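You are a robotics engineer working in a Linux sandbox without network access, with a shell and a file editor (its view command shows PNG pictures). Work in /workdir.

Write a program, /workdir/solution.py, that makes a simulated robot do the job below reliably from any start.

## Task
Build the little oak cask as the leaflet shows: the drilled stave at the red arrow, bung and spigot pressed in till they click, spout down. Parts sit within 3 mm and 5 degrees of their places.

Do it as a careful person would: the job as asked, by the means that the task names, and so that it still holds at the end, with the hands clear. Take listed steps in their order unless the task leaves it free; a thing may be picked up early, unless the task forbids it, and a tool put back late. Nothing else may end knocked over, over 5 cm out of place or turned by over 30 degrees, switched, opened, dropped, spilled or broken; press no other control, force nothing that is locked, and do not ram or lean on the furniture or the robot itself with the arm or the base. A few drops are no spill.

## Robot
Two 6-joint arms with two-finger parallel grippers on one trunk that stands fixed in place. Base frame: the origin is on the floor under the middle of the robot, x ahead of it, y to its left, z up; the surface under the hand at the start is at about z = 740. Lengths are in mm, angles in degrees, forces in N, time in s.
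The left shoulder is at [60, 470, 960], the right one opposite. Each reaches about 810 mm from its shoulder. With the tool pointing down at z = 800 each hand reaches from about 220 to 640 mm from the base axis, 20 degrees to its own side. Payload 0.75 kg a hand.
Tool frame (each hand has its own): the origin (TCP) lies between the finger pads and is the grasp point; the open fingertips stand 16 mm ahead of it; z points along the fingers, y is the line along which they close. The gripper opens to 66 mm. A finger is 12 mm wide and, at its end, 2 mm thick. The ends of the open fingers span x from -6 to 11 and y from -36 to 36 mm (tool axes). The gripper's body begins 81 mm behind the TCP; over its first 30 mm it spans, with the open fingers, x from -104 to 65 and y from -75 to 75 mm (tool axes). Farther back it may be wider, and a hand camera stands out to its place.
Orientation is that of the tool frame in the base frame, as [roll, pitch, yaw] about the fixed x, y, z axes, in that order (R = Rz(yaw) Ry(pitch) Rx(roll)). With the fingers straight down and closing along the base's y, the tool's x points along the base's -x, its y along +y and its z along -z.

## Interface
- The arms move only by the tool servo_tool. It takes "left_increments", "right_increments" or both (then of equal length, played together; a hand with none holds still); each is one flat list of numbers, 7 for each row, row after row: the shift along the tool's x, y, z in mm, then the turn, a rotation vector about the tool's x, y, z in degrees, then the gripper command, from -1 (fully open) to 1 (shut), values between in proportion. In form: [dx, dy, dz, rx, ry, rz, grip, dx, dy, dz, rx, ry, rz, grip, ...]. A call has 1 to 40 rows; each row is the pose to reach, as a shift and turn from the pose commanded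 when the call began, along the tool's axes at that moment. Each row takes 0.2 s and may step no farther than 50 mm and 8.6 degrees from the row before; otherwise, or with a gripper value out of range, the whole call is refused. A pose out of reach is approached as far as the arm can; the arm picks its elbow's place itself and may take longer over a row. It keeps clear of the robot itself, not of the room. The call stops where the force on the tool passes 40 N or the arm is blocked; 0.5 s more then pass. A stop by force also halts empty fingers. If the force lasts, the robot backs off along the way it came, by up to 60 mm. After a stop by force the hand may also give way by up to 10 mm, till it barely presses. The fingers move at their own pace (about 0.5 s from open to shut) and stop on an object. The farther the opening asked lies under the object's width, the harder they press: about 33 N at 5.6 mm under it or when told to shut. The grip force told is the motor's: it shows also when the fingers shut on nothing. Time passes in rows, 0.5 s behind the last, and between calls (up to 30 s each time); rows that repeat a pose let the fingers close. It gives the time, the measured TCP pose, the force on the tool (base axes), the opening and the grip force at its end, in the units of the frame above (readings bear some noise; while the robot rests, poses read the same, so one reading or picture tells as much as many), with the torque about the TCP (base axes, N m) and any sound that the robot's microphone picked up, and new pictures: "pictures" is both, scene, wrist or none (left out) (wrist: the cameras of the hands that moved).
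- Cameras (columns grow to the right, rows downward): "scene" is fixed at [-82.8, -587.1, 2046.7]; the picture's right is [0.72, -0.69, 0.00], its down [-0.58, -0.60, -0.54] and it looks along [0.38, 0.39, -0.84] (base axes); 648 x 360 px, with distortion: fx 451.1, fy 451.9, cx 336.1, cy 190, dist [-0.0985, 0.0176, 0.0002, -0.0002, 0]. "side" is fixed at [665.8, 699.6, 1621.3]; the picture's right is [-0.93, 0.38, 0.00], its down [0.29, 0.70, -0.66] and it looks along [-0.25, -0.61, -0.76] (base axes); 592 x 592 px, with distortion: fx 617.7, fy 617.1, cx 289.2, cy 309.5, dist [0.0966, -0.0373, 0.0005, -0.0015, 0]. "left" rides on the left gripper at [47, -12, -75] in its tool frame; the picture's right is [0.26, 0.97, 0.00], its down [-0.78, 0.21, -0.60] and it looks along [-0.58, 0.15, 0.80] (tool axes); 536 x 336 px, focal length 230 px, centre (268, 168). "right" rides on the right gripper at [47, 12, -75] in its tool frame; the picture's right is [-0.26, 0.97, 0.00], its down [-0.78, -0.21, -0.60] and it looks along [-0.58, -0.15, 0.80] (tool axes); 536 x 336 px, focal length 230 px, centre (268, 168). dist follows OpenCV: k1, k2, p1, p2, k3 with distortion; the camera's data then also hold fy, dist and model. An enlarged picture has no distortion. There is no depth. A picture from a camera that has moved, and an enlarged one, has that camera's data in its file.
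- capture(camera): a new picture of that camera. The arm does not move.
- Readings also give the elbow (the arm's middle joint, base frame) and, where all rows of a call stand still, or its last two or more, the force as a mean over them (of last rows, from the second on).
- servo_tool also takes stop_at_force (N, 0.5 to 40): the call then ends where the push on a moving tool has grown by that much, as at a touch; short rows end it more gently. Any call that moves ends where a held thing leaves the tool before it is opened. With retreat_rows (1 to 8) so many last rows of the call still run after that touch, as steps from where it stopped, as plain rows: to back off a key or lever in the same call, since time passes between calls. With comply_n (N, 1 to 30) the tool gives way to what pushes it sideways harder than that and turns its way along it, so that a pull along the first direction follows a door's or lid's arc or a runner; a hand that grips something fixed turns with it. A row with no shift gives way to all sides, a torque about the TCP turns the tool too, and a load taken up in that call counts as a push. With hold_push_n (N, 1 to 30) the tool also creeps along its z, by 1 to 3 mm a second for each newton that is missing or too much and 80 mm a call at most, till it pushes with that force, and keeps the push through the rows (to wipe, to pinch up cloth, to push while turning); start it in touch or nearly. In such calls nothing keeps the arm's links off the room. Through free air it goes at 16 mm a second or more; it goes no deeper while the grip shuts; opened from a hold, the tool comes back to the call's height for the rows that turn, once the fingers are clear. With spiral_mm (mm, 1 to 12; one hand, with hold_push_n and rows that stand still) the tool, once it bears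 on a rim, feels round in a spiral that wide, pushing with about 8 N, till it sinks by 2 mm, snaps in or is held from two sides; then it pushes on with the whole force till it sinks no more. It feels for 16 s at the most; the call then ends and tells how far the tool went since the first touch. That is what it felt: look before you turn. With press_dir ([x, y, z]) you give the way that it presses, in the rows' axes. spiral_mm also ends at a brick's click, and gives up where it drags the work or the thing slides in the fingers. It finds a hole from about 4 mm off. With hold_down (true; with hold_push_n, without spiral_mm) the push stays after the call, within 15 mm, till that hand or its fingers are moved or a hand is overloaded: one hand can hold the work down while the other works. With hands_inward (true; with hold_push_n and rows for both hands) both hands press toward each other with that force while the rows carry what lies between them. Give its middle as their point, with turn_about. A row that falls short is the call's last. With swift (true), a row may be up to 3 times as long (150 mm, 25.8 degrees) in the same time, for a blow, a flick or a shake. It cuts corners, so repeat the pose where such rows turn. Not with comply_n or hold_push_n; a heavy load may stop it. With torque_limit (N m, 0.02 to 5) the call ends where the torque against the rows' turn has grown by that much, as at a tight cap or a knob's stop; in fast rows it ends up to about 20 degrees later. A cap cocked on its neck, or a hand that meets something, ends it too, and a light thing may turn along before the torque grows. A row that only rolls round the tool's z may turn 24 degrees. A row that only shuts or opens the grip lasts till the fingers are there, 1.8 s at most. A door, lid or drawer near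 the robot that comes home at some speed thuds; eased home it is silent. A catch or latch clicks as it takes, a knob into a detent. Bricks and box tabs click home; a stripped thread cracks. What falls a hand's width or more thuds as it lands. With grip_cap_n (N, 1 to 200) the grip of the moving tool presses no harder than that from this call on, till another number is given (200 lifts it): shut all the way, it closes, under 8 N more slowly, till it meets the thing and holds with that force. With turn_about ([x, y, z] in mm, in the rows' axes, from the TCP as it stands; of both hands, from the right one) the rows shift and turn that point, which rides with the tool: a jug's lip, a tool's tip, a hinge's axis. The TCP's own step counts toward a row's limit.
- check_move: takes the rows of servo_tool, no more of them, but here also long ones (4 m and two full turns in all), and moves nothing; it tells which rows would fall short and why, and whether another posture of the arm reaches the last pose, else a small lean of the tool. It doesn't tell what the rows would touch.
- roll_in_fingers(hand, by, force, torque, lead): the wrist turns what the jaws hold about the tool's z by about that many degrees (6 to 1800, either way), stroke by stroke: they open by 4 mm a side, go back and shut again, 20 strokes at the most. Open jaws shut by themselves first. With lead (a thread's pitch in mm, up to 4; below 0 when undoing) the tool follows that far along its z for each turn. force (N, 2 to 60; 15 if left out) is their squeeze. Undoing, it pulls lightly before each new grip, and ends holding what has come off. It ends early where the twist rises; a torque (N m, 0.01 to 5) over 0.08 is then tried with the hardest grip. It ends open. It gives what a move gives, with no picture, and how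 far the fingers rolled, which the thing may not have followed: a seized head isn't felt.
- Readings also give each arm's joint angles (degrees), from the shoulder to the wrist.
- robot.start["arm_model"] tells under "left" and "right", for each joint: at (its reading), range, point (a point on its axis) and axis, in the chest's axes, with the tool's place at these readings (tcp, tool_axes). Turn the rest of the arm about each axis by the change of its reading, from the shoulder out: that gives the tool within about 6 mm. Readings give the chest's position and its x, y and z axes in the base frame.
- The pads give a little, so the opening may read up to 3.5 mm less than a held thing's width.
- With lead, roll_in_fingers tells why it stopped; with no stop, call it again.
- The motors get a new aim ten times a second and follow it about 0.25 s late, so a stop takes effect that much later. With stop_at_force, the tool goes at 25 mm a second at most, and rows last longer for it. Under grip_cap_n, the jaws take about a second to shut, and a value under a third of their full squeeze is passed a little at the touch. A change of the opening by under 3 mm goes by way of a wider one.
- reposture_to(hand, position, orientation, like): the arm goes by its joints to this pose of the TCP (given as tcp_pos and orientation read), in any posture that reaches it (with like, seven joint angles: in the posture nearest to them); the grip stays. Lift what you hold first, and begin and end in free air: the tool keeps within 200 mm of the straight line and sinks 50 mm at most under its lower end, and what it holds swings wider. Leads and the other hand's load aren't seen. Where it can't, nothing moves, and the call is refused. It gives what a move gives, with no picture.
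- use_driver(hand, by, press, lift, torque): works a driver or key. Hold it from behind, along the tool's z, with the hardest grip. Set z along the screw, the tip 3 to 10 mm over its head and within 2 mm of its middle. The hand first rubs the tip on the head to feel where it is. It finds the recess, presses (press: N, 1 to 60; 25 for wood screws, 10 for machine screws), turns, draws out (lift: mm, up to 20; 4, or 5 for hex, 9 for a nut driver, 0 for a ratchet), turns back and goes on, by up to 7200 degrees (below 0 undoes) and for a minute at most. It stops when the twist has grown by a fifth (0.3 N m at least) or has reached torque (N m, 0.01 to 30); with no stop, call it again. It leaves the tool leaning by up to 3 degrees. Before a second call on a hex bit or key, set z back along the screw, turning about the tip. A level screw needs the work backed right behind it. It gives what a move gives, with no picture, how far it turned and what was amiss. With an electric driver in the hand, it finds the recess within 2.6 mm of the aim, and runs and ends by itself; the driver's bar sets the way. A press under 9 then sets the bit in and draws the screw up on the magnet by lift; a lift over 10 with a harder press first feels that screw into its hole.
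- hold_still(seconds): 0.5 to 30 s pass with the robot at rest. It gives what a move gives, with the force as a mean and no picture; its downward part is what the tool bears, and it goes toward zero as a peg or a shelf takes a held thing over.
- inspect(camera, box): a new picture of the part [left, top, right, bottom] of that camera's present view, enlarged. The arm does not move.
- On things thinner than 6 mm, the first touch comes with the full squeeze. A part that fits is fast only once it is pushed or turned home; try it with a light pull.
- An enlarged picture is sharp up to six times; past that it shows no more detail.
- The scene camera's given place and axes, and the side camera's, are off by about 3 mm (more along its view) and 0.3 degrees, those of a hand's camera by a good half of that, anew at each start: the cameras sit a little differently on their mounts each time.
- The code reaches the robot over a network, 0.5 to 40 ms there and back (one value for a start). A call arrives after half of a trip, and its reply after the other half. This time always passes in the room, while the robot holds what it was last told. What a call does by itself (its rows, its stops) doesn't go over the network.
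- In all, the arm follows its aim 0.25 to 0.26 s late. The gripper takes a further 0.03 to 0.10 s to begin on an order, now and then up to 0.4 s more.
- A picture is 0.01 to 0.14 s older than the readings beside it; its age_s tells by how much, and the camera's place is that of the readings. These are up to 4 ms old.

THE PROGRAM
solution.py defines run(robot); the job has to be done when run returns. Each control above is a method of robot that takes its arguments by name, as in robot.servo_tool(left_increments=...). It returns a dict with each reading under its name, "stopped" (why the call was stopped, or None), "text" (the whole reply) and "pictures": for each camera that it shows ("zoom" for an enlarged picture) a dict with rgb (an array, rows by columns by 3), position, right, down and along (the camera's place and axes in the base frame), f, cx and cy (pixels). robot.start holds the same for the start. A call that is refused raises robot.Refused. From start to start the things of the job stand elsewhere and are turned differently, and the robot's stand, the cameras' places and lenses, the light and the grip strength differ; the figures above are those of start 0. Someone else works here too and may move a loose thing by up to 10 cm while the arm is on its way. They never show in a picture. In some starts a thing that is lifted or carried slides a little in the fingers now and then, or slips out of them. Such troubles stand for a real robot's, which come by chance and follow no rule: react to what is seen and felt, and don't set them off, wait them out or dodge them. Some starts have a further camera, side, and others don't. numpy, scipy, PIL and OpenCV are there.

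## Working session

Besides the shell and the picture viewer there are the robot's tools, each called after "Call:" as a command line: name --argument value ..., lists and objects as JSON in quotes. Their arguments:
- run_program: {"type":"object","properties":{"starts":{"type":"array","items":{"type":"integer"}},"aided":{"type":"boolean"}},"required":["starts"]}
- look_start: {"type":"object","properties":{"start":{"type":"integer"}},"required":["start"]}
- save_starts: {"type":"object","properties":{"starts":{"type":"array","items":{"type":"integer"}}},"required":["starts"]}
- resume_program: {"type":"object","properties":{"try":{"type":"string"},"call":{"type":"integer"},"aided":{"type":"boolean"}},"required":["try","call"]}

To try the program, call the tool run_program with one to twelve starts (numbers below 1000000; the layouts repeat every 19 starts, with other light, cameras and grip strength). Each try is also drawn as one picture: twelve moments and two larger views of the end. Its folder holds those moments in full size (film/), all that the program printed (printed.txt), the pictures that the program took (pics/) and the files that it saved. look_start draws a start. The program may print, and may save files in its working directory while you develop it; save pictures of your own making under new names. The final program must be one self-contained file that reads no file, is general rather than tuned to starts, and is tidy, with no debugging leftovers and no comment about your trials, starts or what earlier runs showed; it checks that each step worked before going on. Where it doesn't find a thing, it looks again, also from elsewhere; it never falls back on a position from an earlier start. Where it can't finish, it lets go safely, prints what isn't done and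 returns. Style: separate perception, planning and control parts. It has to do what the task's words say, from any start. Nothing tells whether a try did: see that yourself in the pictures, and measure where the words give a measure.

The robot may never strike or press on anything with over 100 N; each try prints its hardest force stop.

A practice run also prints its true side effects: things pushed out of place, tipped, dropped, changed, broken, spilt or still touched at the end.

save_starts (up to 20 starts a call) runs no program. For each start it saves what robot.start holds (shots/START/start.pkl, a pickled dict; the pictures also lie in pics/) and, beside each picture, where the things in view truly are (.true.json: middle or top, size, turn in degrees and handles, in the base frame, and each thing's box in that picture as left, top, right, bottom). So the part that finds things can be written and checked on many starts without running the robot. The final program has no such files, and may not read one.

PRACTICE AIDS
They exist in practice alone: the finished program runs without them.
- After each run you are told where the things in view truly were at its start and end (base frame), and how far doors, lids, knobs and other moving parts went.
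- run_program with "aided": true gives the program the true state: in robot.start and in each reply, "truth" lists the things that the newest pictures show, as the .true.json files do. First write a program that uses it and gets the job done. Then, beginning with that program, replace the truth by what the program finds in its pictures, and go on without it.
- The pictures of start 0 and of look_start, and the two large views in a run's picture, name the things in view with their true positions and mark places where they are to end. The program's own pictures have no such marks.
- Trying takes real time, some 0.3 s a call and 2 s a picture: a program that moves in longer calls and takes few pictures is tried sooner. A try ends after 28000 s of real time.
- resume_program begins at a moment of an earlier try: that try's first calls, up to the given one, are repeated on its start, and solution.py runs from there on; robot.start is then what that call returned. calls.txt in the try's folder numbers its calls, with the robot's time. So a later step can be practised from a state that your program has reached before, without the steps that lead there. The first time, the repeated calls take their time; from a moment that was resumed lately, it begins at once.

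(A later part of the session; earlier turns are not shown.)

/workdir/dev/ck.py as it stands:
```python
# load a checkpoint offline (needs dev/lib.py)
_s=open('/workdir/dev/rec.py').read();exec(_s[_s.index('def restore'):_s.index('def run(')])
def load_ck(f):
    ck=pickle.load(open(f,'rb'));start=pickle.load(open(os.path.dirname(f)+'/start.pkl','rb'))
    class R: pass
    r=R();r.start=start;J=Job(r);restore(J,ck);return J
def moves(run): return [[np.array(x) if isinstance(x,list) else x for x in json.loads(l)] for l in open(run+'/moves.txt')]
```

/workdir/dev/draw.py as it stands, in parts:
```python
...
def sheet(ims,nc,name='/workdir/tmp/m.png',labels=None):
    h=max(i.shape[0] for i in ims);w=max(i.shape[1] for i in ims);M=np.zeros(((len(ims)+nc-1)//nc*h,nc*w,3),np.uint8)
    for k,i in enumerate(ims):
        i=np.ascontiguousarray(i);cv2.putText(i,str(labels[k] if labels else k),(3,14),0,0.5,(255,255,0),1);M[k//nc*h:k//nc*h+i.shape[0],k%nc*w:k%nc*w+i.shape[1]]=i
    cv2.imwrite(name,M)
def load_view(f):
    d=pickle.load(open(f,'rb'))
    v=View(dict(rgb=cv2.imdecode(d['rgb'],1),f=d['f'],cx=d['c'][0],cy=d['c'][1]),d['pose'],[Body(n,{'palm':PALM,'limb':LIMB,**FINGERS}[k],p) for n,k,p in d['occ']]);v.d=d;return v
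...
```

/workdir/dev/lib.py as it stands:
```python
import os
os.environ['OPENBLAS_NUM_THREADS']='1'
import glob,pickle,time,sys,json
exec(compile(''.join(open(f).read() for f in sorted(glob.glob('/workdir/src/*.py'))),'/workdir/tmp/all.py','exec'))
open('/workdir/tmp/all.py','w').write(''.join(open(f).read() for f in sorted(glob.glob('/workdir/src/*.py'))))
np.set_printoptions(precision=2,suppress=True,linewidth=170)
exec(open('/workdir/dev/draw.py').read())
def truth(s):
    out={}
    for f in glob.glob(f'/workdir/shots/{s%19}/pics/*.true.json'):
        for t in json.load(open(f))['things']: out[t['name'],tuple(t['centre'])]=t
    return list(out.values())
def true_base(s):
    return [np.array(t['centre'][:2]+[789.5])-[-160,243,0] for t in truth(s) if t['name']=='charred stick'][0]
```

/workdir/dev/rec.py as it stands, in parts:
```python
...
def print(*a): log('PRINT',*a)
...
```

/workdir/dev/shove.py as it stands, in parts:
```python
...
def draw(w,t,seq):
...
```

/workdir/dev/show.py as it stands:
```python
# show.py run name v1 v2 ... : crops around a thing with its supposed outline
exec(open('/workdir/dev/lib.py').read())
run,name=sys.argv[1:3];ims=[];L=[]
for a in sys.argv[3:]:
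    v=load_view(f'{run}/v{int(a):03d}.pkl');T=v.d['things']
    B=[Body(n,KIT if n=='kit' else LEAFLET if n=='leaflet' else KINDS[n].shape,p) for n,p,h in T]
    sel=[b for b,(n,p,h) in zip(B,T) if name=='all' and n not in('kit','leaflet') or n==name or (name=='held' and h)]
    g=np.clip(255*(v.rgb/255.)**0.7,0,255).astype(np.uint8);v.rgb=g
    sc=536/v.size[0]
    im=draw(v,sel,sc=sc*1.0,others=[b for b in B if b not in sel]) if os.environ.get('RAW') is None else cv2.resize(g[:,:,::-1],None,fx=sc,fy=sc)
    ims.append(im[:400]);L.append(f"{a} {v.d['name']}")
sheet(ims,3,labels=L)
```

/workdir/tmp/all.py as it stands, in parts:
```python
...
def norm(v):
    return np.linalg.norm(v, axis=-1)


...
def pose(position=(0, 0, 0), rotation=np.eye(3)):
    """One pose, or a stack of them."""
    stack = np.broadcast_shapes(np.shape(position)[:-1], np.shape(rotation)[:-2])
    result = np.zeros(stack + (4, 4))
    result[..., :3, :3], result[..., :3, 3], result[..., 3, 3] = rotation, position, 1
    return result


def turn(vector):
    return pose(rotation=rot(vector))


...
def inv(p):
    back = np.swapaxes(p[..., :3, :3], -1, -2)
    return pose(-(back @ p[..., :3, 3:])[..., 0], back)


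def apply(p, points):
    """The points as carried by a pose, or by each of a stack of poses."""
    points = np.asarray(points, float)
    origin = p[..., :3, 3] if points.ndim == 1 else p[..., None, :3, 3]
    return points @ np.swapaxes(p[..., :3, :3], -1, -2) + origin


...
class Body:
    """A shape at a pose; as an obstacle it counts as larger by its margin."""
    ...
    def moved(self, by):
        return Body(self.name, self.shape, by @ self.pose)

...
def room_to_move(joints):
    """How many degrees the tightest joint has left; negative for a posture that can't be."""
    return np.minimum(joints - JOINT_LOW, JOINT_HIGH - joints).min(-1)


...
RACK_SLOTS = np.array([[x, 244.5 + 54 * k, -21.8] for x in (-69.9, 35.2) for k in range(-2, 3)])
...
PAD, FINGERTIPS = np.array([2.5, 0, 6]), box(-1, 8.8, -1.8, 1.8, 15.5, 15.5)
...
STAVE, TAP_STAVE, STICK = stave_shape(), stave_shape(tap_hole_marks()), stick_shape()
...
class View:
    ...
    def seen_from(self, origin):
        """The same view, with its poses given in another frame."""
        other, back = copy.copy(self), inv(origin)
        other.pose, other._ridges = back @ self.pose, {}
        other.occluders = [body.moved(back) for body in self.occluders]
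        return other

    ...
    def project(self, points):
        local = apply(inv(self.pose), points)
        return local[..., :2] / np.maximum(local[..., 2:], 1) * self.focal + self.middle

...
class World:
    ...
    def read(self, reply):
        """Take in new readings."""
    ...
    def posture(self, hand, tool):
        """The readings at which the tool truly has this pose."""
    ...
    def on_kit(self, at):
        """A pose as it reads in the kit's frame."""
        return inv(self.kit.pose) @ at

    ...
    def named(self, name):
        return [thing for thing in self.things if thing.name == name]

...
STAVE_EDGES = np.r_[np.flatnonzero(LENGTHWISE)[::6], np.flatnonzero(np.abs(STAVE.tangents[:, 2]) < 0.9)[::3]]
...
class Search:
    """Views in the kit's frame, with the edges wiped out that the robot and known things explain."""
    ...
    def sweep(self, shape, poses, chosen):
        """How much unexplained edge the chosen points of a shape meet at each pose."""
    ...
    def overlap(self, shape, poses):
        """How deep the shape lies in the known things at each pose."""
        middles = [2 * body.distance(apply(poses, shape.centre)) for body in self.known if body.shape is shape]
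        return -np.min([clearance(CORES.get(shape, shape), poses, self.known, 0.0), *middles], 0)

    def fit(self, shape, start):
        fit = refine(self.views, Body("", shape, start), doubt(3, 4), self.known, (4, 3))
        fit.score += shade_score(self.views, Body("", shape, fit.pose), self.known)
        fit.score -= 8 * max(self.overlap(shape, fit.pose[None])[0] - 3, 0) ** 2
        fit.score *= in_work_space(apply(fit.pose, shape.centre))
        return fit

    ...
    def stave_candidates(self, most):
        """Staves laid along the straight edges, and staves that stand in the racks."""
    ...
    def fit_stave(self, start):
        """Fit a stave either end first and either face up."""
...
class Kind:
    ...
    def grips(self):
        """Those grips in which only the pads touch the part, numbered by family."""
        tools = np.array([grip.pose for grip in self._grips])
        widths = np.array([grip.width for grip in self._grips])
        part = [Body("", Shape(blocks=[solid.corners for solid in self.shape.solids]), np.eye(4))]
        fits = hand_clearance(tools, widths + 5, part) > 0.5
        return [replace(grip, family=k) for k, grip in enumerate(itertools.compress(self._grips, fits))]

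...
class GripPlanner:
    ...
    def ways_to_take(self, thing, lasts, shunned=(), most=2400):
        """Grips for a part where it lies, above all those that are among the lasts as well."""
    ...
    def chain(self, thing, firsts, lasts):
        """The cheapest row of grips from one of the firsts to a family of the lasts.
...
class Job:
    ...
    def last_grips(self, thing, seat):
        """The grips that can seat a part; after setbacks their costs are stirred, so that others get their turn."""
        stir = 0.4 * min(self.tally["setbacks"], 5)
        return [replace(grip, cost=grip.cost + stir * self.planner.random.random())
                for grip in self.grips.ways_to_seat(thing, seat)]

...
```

```bash
cd /workdir; cat > tmp/a.py <<'E'
exec(open('dev/lib.py').read());exec(open('dev/ck.py').read())
run='runs/023_start31'
J=load_ck(run+'/ck0112.pkl');w=J.world
known=[t.moved(inv(w.kit.pose)) for t in w.things]
for ids in (range(15,25),range(96,104)):
    V=[load_view(f'{run}/v{k:03d}.pkl') for k in ids];V=[v.seen_from(v.d['things'][0][1]) for v in V]
    S=Search(V,known)
    cands=S.stave_candidates(1);near=cands[norm(apply(cands,STAVE.centre)-[-63,190,47])<15]
    print(len(cands),len(near),S.sweep(STAVE,near,STAVE_EDGES),S.overlap(STAVE,near),np.sort(S.sweep(STAVE,cands,STAVE_EDGES))[::-1][:8])
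    for c in near[-2:]:
        f=S.fit_stave(c);print(apply(f.pose,STAVE.centre),f.pose[:3,2],f.pose[:3,0],f.score,f.share,f.in_sight,S.overlap(STAVE,f.pose[None]))
    for way in (0,180):
        at=pose(RACK_SLOTS[1])@turn(6*Y)@turn(way*Z);f=S.fit(STAVE,at);print(' true',way,apply(f.pose,STAVE.centre),f.pose[:3,2],f.score,f.share,f.in_sight,S.overlap(STAVE,f.pose[None]),S.sweep(STAVE,f.pose[None],STAVE_EDGES))
ims=[]
for v in V[:6]:
    v.rgb=np.clip(255*(v.rgb/255.)**0.7,0,255).astype(np.uint8)
    im=draw(v,[b for b in known if b.name=='stave'],sc=3,others=[]);im=draw(v,[Body('',STAVE,f.pose)],sc=3,col=(0,0,255),im=im,others=known)
    c=v.project(np.array([-64,190,47.]))*3;ims.append(cv2.getRectSubPix(im,(500,450),tuple(map(float,c))))
sheet(ims,3)
E
timeout 200 python -u tmp/a.py
```

```text
54 1 [8.89] [0.74] [15.85 15.22 14.59 11.5  11.17 11.09 10.96 10.51]
[-62.76 190.91  47.03] [ 0.1 -0.   1. ] [-1.  -0.   0.1] 79.14789793266718 0.5209924219922633 287.05122304166423 [-0.]
 true 0 [-61.   190.13  47.01] [0.11 0.01 0.99] 7.044502090474198 0.2780260365233593 291.10490620490623 [2.11] [1.23]
 true 180 [-62.78 190.91  47.05] [ 0.1 -0.   1. ] 80.74959400042823 0.528387845859895 285.33707052751174 [-0.] [11.1]
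61 1 [4.46] [0.74] [12.6  12.37 12.15  9.24  9.12  8.23  8.18  8.16]
[-63.34 190.57  45.94] [ 0.11 -0.    0.99] [-0.99 -0.01  0.11] 50.17881687598324 0.500217093678313 189.89817070184716 [0.86]
 true 0 [-61.09 190.61  44.2 ] [ 0.11 -0.01  0.99] 2.014633536470112 0.2794271042468067 201.29808353411292 [2.55] [1.17]
 true 180 [-63.36 190.52  45.95] [ 0.11 -0.    0.99] 49.34988928969796 0.49592888348078695 189.32390099580502 [0.85] [4.95]
```

View /workdir/tmp/m.png

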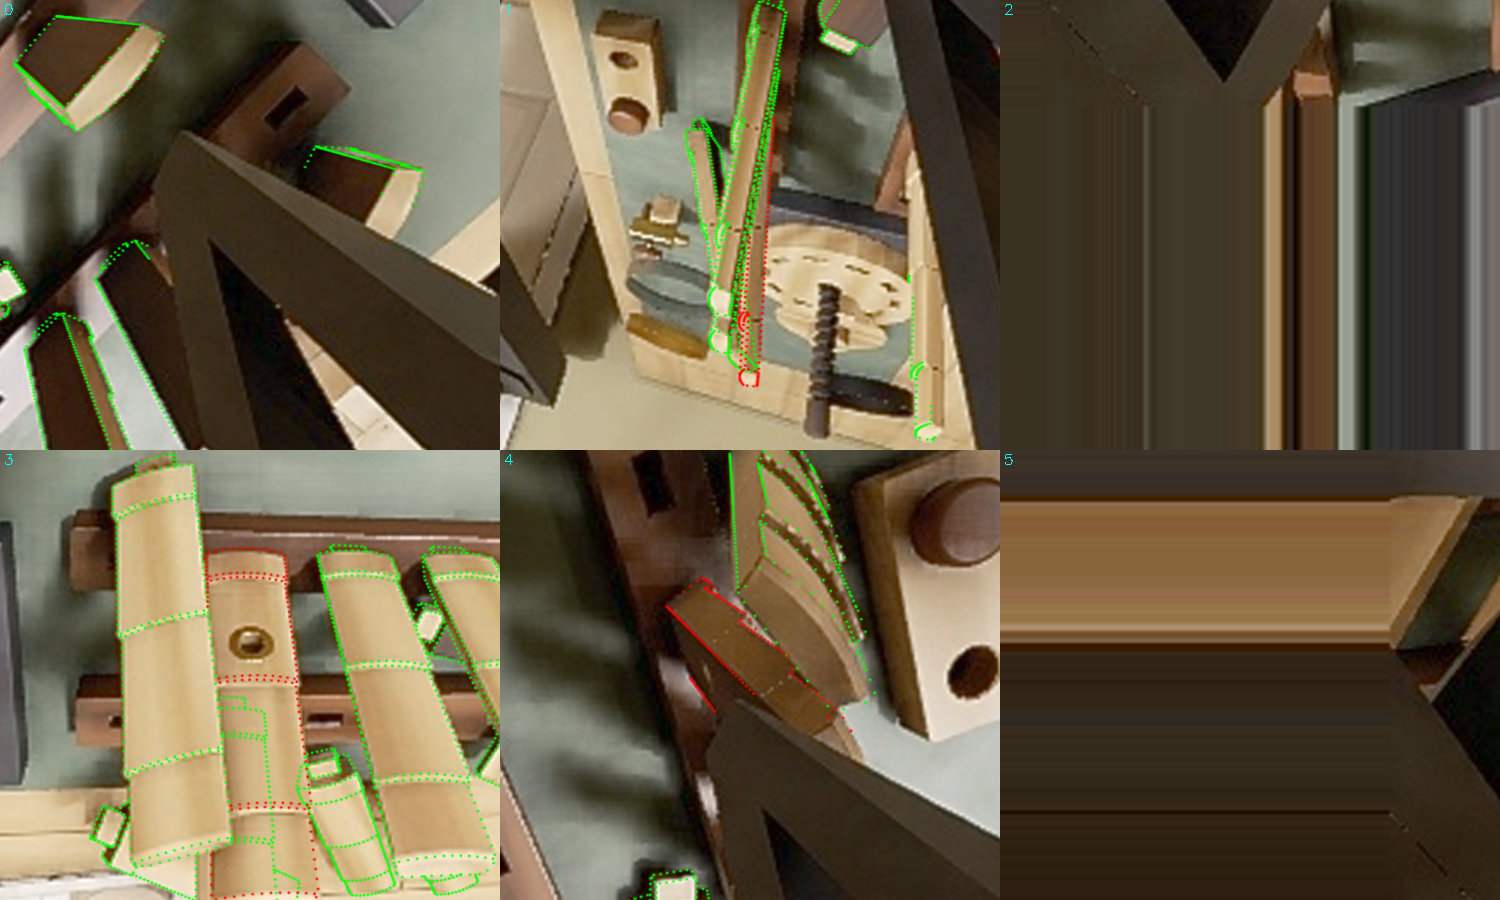

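```bash
cd /workdir; grep -E "PRINT|shove|take stave|take tap|lay_down|forget|== CK stave.*seated" runs/023_start45/log.txt | awk '!(/== CK/ && s[$NF]++)' | cut -c1-170 | tail -60
```

```text
 123  255.4    57  take tap stave@[-70. 190.  47.] G(right,w12,o30,c0.1,f215,p[ -1.   0. 110.],y[-1. -0.  0.],z[ 0.   -0.87 -0.5 ])
 160  307.3    65  == CK stave S(0) seated 2
 163  316.8    72  take stave@[ 35. 244.  48.] G(left,w33,o51,c0.2,f327,p[  2.   0. 137.],y[0. 1. 0.],z[-0.71  0.   -0.71])
 206  390.9    82  == CK stave S(36) seated 3
 209  398.5    88  take stave@[-70. 298.  47.] G(left,w12,o30,c0.0,f222,p[ -1.   0. 110.],y[1. 0. 0.],z[ 0. -0. -1.])
 269  502.1   104  == CK stave S(-36) seated 4
 272  514.6   117  take stave@[ 52. 166. -13.] G(left,w36,o54,c0.9,f-1,p[ 8. -1. 21.],y[ 0.17  0.99 -0.01],z[-0.96  0.17  0.25])
 339  640.0   136  == CK stave S(72) seated 5
 342  648.6   142  take stave@[ 27. 345. -13.] G(left,w36,o54,c0.2,f126,p[ 8.  0. 57.],y[-0. -1. -0.],z[-0.97  0.    0.26])
 416  776.0   165  == CK stave S(-72) seated 6
 419  786.8   172  take stave@[-133.  134.  -28.] G(left,w36,o54,c0.5,f-1,p[-2. -1. 63.],y[-0.01  1.    0.01],z[0.97 0.01 0.24])
 461  858.6   183  == CK stave S(108) seated 7
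 464  875.0   195  take stave@[-121.  336.  -33.] G(left,w34,o53,c1.1,f-1,p[-3.  1. 88.],y[-0.06 -1.   -0.02],z[ 0.98 -0.05 -0.19])
 506  950.6   210  == CK stave S(-108) seated 8
 509  972.5   229  take stave@[184. 358. -28.] G(left,w12,o39,c1.4,f-1,p[  1.  -6. 123.],y[ 0.93  0.32 -0.17],z[-0.36  0.87 -0.34])
 590 1170.5   264  == CK stave S(144) seated 9
 596 1198.7   279  take stave@[177. 380. -42.] G(left,w36,o54,c0.8,f-1,p[ 1. -1. 17.],y[-0.07 -1.    0.01],z[ 0.85 -0.06  0.52])
 640 1290.5   298  == CK stave S(-144) seated 10
 643 1310.3   328  shove stave@[ 93. 184. -34.] T(left,p[ 2. 29. 62.],s[  1. -24.  12.],z[ 0.95 -0.19 -0.26])
 665 1371.5   348  PRINT Setback: the stave can be neither gripped nor pushed.
 671 1395.4   367  take stave@[128. 196. -42.] G(left,w33,o66,c10.4,f-1,p[-11.   2. 142.],y[ 0.08  0.79 -0.6 ],z[ 0.83 -0.39 -0.41])
 681 1420.0   367  PRINT Setback: the stave wasn't gripped as planned.
 681 1420.0   367   forget stave@[128. 195. -42.]
 701 1472.0   394  PRINT Setback: the stave can be neither gripped nor pushed.
 707 1494.5   411  PRINT Setback: the stave can be neither gripped nor pushed.
 713 1516.7   426  PRINT Setback: the stave can be neither gripped nor pushed.
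 719 1537.5   441  shove stave@[132. 180. -45.] T(left,p[ -3.  12. 172.],s[  2.  -1. -44.],z[ 0.91 -0.39 -0.13])
 741 1589.9   457  shove stave@[135. 156. -46.] T(left,p[ -1.  -5. 167.],s[  1.  -3. -28.],z[ 0.87 -0.36 -0.33])
 763 1630.1   470  shove stave@[136. 135. -45.] T(left,p[ -2.   8. 172.],s[  1.   1. -32.],z[ 0.87 -0.36 -0.32])
 786 1680.7   484  shove stave@[137. 115. -44.] T(left,p[ -3.   7. 162.],s[  1.   2. -26.],z[ 0.88 -0.41 -0.23])
 808 1725.5   498  shove stave@[137.  97. -44.] T(left,p[ -2.  -1. 172.],s[  1.   5. -29.],z[ 0.83 -0.53 -0.18])
 831 1771.8   511  PRINT Setback: the stave can be neither gripped nor pushed.
 838 1796.9   523  PRINT Setback: the stave can be neither gripped nor pushed.
 845 1819.2   532  shove stave@[138.  86. -44.] T(left,p[ -4.  10. 171.],s[  1.  -1. -30.],z[ 0.87 -0.35 -0.35])
 868 1864.2   545  PRINT Setback: the stave can be neither gripped nor pushed.
 874 1883.8   556  PRINT Setback: the stave can be neither gripped nor pushed.
 880 1898.9   565  PRINT Setback: the stave can be neither gripped nor pushed.
 886 1913.0   572  PRINT Setback: the stave can be neither gripped nor pushed.
 893 1934.6   581  PRINT Setback: the stave can be neither gripped nor pushed.
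 900 1954.2   590  PRINT Setback: the stave can be neither gripped nor pushed.
```

View /workdir/runs/023_start45/film.png

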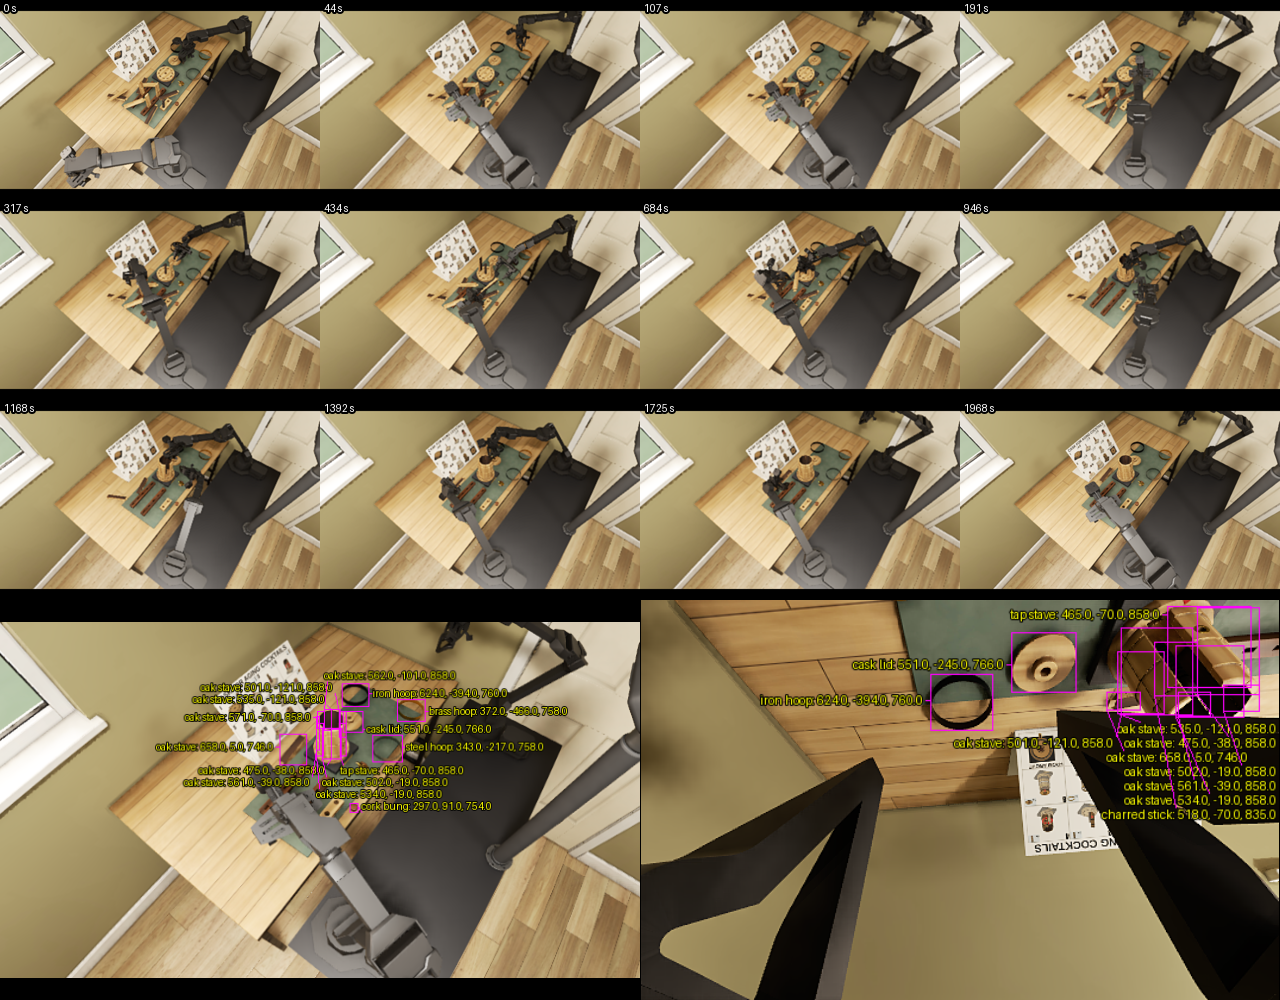

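```bash
cd /workdir; cat dev/shove.py; awk '$1>=640 && $1<=682' runs/023_start45/log.txt | cut -c1-170; cat src/b_arm.py | head -60
```

```text
exec(open('dev/lib.py').read());exec(open('dev/ck.py').read());exec(open('dev/fake.py').read())
tiles=[]
def draw(w,t,seq):
    im=np.full((420,360,3),255,np.uint8)
    def px(p): p=apply(inv(w.kit.pose),p);return np.c_[(480-p[:,1])*.8,(290-p[:,0])*.8+20].astype(np.int32)
    def poly(p,c,th=1): q=px(p);cv2.polylines(im,[cv2.convexHull(q)],True,c,th)
    poly(apply(w.kit.pose,MAT.corners),(0,160,0))
    for s_ in FIXTURES.solids:poly(apply(w.kit.pose,s_.corners),(150,150,150))
    for o in w.things[1:]:
        if o is not t:poly(apply(o.pose,o.shape.corners),(200,200,200))
    for k,(p,tl,sh) in enumerate(seq):
        c=[(0,0,0),(255,0,0),(0,0,255),(200,0,200),(0,150,150),(150,150,0),(0,0,0)][k]
        poly(apply(p,t.shape.corners),c)
        if tl is not None:
            a=apply(tl,np.array([[4,0,15.5],[4,0,-40]]));q=px(np.vstack([a,a[:1]+sh]));cv2.line(im,tuple(q[0]),tuple(q[1]),c,3);cv2.arrowedLine(im,tuple(q[0]),tuple(q[2]),c,1)
    tiles.append(im)
def trial(w,t,tag):
    P=Planner(w);P.unseen_height=12;G=GripPlanner(P);T=TouchPlanner(G);seq=[];out=[]
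    for k in range(6):
        t0=time.time();c=min([g.cost for g in G.ways_to_take(t,[],most=6000)],default=99);out.append(f'c{c:.1f} a{T.awkwardness(t,t.pose[None])[0]:.1f} borne{int(G.is_borne(t))}')
        tc=T.shove(t,1 if c<99 else .3) if c>3+.5*k else None
        if not tc:seq.append((t.pose,None,None));break
        sh=t.pose[:3,:3]@tc.shift;seq.append((t.pose,t.pose@tc.pose,sh));out.append(f'[{tc.hand[0]} {norm(sh):.0f}mm tilt{angle((t.pose@tc.pose)[:3,2],-Z):.0f} room{room_to_move(w.posture(tc.hand,t.pose@tc.pose)):.0f} {time.time()-t0:.0f}s]')
        w.put(t,shoved(t,apply(t.pose,tc.point),sh),doubt(1,1))
    print(tag,*out,flush=True);draw(w,t,seq)
for s,xy in ((7,(93,183)),(9,(185,111)),(14,(105,216)),(15,(106,227))):
    w=fake_world(s);t=min(w.things,key=lambda t:norm(apply(inv(w.kit.pose),t.centre)[:2]-xy))
    w.things=[x for x in w.things if 'stave' not in x.name or x is t];trial(w,t,s)
for r,c in ((26,700),(28,590),(33,860),(34,790)):
    f=sorted(x for x in glob.glob(f'runs/022_start{r}/ck*.pkl') if int(x[-8:-4])>=c)[0]
    w=load_ck(f).world;t=[t for t in w.named('stave') if not t.seated][0];trial(w,t,r)
cv2.imwrite('tmp/m.png',np.vstack([np.hstack(tiles[:4]),np.hstack(tiles[4:])])[...,::-1])
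 640 1290.5   295   v312 side f2841 | kit 182/0.53/182 d0.0,0.0
 640 1290.5   298   miss fit stave 4 views 198/0.55/663 [0.06 1.21 0.57] home
 640 1290.5   298  == CK stave S(-144) seated 10
 640 1290.5   310  check_on stave@[ 93. 183. -33.]
 642 1310.3   311   v313 left f230 | kit 124/0.75/124 d1.6,0.3 | stave 86/0.66/86 d0.3,1.4
 643 1310.3   328  shove stave@[ 93. 184. -34.] T(left,p[ 2. 29. 62.],s[  1. -24.  12.],z[ 0.95 -0.19 -0.26])
 643 1310.3   328   v314 left f422 | kit 55/0.75/55 d0.1,0.0 | stave 108/0.74/109 d0.6,0.7
 645 1331.5   328   v315 left f230 | kit 123/0.80/123 d1.0,0.1 | stave 81/0.74/81 d0.5,0.3
 646 1333.2   328   grip left 0.0 -> 0.0 F [-4.8, 3.6, 0.9]
 648 1335.3   328   v316 left f230 | kit 76/0.77/76 d1.2,0.1
 653 1342.7   328  check_on stave@[106. 194. -33.] 2
 655 1347.8   329   v317 left f230 | kit 161/0.74/161 d1.0,0.1 | stave 54/0.58/60 d18.5,16.7
 656 1347.8   329   v318 left f394 | kit 42/0.68/42 d0.3,0.1 | stave 51/0.53/49 d2.5,1.4
 658 1354.1   330   v319 left f230 | kit 35/0.78/35 d1.1,0.1 | stave NO 9/0.33/12 | stave 53/0.61/2 d5.3,12.5
 659 1354.1   331  v320 left f428 | kit 26/0.85/26 d0.8,0.1 | stave 43/0.57/43 d1.0,1.2
 659 1354.1   331  == CK stave S(-144) seated 10
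 659 1354.1   339  check_on stave@[124. 213. -40.]
 661 1367.8   339   v321 left f230 | kit 62/0.66/62 d1.8,0.2 | stave 62/0.63/5 d4.9,5.9
 662 1367.8   340   v322 left f471 | kit 31/0.73/31 d0.8,0.0 | stave 34/0.57/31 d2.2,3.9
 664 1371.5   340   v323 left f230 | kit 405/0.73/405 d0.6,0.0 | stave NO 1/0.27/2 | stave 33/0.56/13 d4.8,14.1
 665 1371.5   348  PRINT Setback: the stave can be neither gripped nor pushed.
 665 1371.5   348  v324 left f543 | kit 151/0.71/151 d0.3,0.1 | stave 39/0.59/39 d2.9,5.0
 665 1371.5   348  == CK stave S(-144) seated 10
 665 1371.5   356  check_on stave@[129. 196. -45.]
 667 1391.7   357   v325 left f230 | kit 88/0.79/88 d2.0,0.3 | stave 76/0.71/27 d3.1,13.8
 668 1391.7   357   v326 left f462 | kit 25/0.81/26 d0.6,0.1 | stave 75/0.85/75 d0.3,1.4
 670 1395.4   358   v327 left f230 | kit 285/0.77/285 d0.3,0.2 | stave 88/0.80/88 d0.3,0.6
 671 1395.4   367  take stave@[128. 196. -42.] G(left,w33,o66,c10.4,f-1,p[-11.   2. 142.],y[ 0.08  0.79 -0.6 ],z[ 0.83 -0.39 -0.41])
 671 1395.4   367   v328 left f471 | kit 42/0.72/42 d0.7,0.1 | stave 91/0.84/90 d0.2,0.6
 673 1406.9   367   v329 left f230 | kit 213/0.77/213 d2.4,0.2 | stave 68/0.82/67 d0.7,0.8
 675 1409.1   367   v330 left f230 | kit 106/0.72/106 d1.6,0.4 | stave 69/0.81/70 d1.4,1.0
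 678 1415.2   367   grip left 0.0 -> 0.0 F [-12.8, 3.8, 3.9]
 680 1417.7   367   grip left 66.0 -> 65.7 F [-3.5, 1.2, 0.7]
 681 1420.0   367  PRINT Setback: the stave wasn't gripped as planned.
 681 1420.0   367  recover stave@[128. 195. -42.]
 681 1420.0   367   forget stave@[128. 195. -42.]
 681 1420.0   367   take_stock . . 5 .


# ======================================================================================
# Kinematics. Six joints: waist, shoulder, elbow, forearm roll, wrist pitch, tool roll.
# ======================================================================================

HANDS = ("left", "right")
OTHER = {"left": "right", "right": "left"}
SHOULDER = {"left": np.array([60.0, 470, 960]), "right": np.array([60.0, -470, 960])}
UPPER_ARM, FOREARM, HAND_LENGTH = np.array([59.55, 0, 300]), 300.0, 199.8
JOINT_LOW = np.array([-170, -98, 22, -168, 9, -168])
JOINT_HIGH = np.array([170, 70, 172, 168, 105, 168])
CAMERA_MOUNT = {"left": pose([47, -12, -75], rot([-31.15, -23.98, 72.46])),
                "right": pose([47, 12, -75], rot([-25.68, -33.38, 100.81]))}

# The ways in which an arm differs from its readings, and how large each usually is.
OFFSET, PLAY, SHIFT, LEAN, LENGTH, SAG = (slice(0, 6), slice(6, 12), slice(12, 15),
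                                          slice(15, 17), slice(17, 20), slice(20, 23))
ARM_ERROR_SIZE = np.array([1.2, 1.2, 1.2, 3, 3, 3] + [0.2, 0.1, 0.1, 0.25, 0.2, 0.3] + [4] * 3
                          + [0.3] * 2 + [1.5] * 3 + [0.6] * 3)


def spin(axis, degrees):
    """Rotation matrices about a coordinate axis, one for each angle."""
    radians = np.radians(degrees)
    i, j = (axis + 1) % 3, (axis + 2) % 3
    matrices = np.zeros(np.shape(radians) + (3, 3))
    matrices[..., axis, axis] = 1
    matrices[..., i, i] = matrices[..., j, j] = np.cos(radians)
    matrices[..., j, i] = np.sin(radians)
    matrices[..., i, j] = -np.sin(radians)
    return matrices


def forward(hand, joints, errors=np.zeros(len(ARM_ERROR_SIZE))):
    """The tool's pose and the elbow's place, for any number of postures or sets of errors."""
    q = joints + errors[..., OFFSET] + errors[..., PLAY]
    upper = np.sin(np.radians(q[..., 1] + 11))
    fore = np.sin(np.radians(q[..., 1] + q[..., 2]))
    tool = (fore * np.cos(np.radians(q[..., 4])) + np.cos(np.radians(q[..., 1] + q[..., 2]))
            * np.sin(np.radians(q[..., 4])) * np.cos(np.radians(q[..., 3])))
    sag = errors[..., SAG] * np.stack([0.6 * upper + 0.4 * fore, fore, tool], -1)
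    lean, stretch = errors[..., LEAN], 1 + errors[..., LENGTH] / 300
    axes = (spin(0, lean[..., 0]) @ spin(1, lean[..., 1]) @ spin(2, q[..., 0])
            @ spin(1, q[..., 1] + sag[..., 0]))
    elbow = SHOULDER[hand] + errors[..., SHIFT] + axes @ UPPER_ARM * stretch[..., :1]
    axes = axes @ spin(1, q[..., 2] + sag[..., 1] - 90)
    wrist = elbow + axes[..., 0] * FOREARM * stretch[..., 1:2]
    axes = axes @ spin(0, q[..., 3]) @ spin(1, q[..., 4] + sag[..., 2] * np.cos(np.radians(q[..., 3])))
    axes = axes @ spin(0, q[..., 5]) @ spin(1, 90)
    return pose(wrist + axes[..., 2] * HAND_LENGTH * stretch[..., 2:], axes), elbow


def backward(hand, tool):
    """The postures whose readings are these poses; the arm is straight where it falls short."""
    reach = tool[..., :3, 3] - HAND_LENGTH * tool[..., :3, 2] - SHOULDER[hand]
    span, upper = norm(reach), norm(UPPER_ARM)
    crook = np.degrees(np.arctan2(UPPER_ARM[0], UPPER_ARM[2]))

    def corner(a, b, opposite):
```

```bash
cd /workdir; timeout 100 python -u dev/show.py runs/023_start45 stave 314 315 316 317 319 326; cat > tmp/a.py <<'E'
exec(open('dev/lib.py').read());exec(open('dev/ck.py').read())
for c in ('0640','0659','0665'):
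    J=load_ck(f'runs/023_start45/ck{c}.pkl');w=J.world;print('kit',w.kit.pose[:3,3],'leaflet',w.on_kit(w.named('leaflet')[0].pose)[:3,3])
    t=[t for t in w.named('stave') if not t.seated][0];K=w.on_kit(t.pose)
    print(apply(K,STAVE.centre),'z',K[:3,2],'x',K[:3,0])
    lasts=J.last_grips(t,J.seats[10]);print(len(lasts),min(g.cost for g in lasts))
    for most in (2400,20000):
        W=J.grips.ways_to_take(t,lasts,(),most);W.sort(key=lambda g:g.cost)
        for g in W[:4]:
            T=w.on_kit(t.pose@g.pose);print('  ',most,g.hand,round(g.cost,2),round(g.width),round(g.opening),apply(g.pose,PAD).round(),'z',T[:3,2],'y',T[:3,1],'room',room_to_move(w.posture(g.hand,t.pose@g.pose)).round(1))
        p=J.grips.chain(t,W,lasts);print('  plan',p and (p[0],p[1].cost))
E
timeout 300 python -u tmp/a.py
```

```text
kit [520.93 -69.73 788.94] leaflet [212.19   8.54 -44.09]
[ 93.48 183.33 -32.78] z [-0.25  0.97 -0.04] x [ 0.08 -0.02 -1.  ]
12 1.6989858064752796
   2400 left 3.16 34 41 [-4. -2. 76.] z [ 0.16 -0.43 -0.89] y [0.97 0.25 0.06] room 4.7
   2400 left 3.36 36 44 [-4. -1. 59.] z [ 0.22 -0.55 -0.81] y [0.96 0.28 0.07] room 6.2
   2400 left 3.69 36 43 [-5. -1. 68.] z [ 0.22 -0.44 -0.87] y [0.96 0.25 0.11] room 6.6
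   2400 left 3.94 36 50 [-1.  1. 32.] z [ 0.34 -0.56 -0.75] y [ 0.85  0.52 -0.  ] room 6.5
  plan (np.float64(11.87181797903105), np.float64(3.161792324877248))
   20000 left 3.16 34 41 [-4. -2. 76.] z [ 0.16 -0.43 -0.89] y [0.97 0.25 0.06] room 4.7
   20000 left 3.36 36 44 [-4. -1. 59.] z [ 0.22 -0.55 -0.81] y [0.96 0.28 0.07] room 6.2
   20000 left 3.69 36 43 [-5. -1. 68.] z [ 0.22 -0.44 -0.87] y [0.96 0.25 0.11] room 6.6
   20000 left 3.76 36 50 [-4. -2. 59.] z [ 0.23 -0.44 -0.87] y [-0.93 -0.36 -0.06] room 5.5
  plan (np.float64(11.87181797903105), np.float64(3.161792324877248))
kit [520.93 -69.75 788.93] leaflet [212.19   8.54 -44.09]
[123.77 212.63 -40.  ] z [-0.18 -0.95  0.26] x [ 0.34 -0.31 -0.89]
12 1.6989858064781136
   2400 left 1.6 33 51 [ -5.   1. 135.] z [ 0.43 -0.37 -0.83] y [ 0.88 -0.03  0.47] room 6.7
   2400 left 1.65 33 51 [ -6.   1. 133.] z [ 0.33 -0.49 -0.81] y [-0.91  0.07 -0.41] room 5.4
   2400 left 1.65 33 51 [ -3.   0. 131.] z [ 0.32 -0.55 -0.78] y [-0.92  0.03 -0.4 ] room 5.3
   2400 left 1.66 33 55 [ -6.  -0. 129.] z [ 0.31 -0.53 -0.79] y [-0.95 -0.1  -0.31] room 6.0
  plan (np.float64(7.322770177179031), np.float64(1.5975269111953754))
   20000 left 1.6 33 51 [ -5.   1. 135.] z [ 0.43 -0.37 -0.83] y [ 0.88 -0.03  0.47] room 6.7
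   20000 left 1.65 33 51 [ -6.   1. 133.] z [ 0.33 -0.49 -0.81] y [-0.91  0.07 -0.41] room 5.4
   20000 left 1.65 33 51 [ -3.   0. 131.] z [ 0.32 -0.55 -0.78] y [-0.92  0.03 -0.4 ] room 5.3
   20000 left 1.66 33 55 [ -6.  -0. 129.] z [ 0.31 -0.53 -0.79] y [-0.95 -0.1  -0.31] room 6.0
  plan (np.float64(7.323013244174016), np.float64(1.5975269111953754))
kit [520.93 -69.76 788.94] leaflet [212.19   8.54 -44.09]
[129.27 195.92 -44.83] z [-0.01  1.   -0.06] x [ 0.01 -0.06 -1.  ]
12 1.6989858064705299
  plan None
  plan None
```

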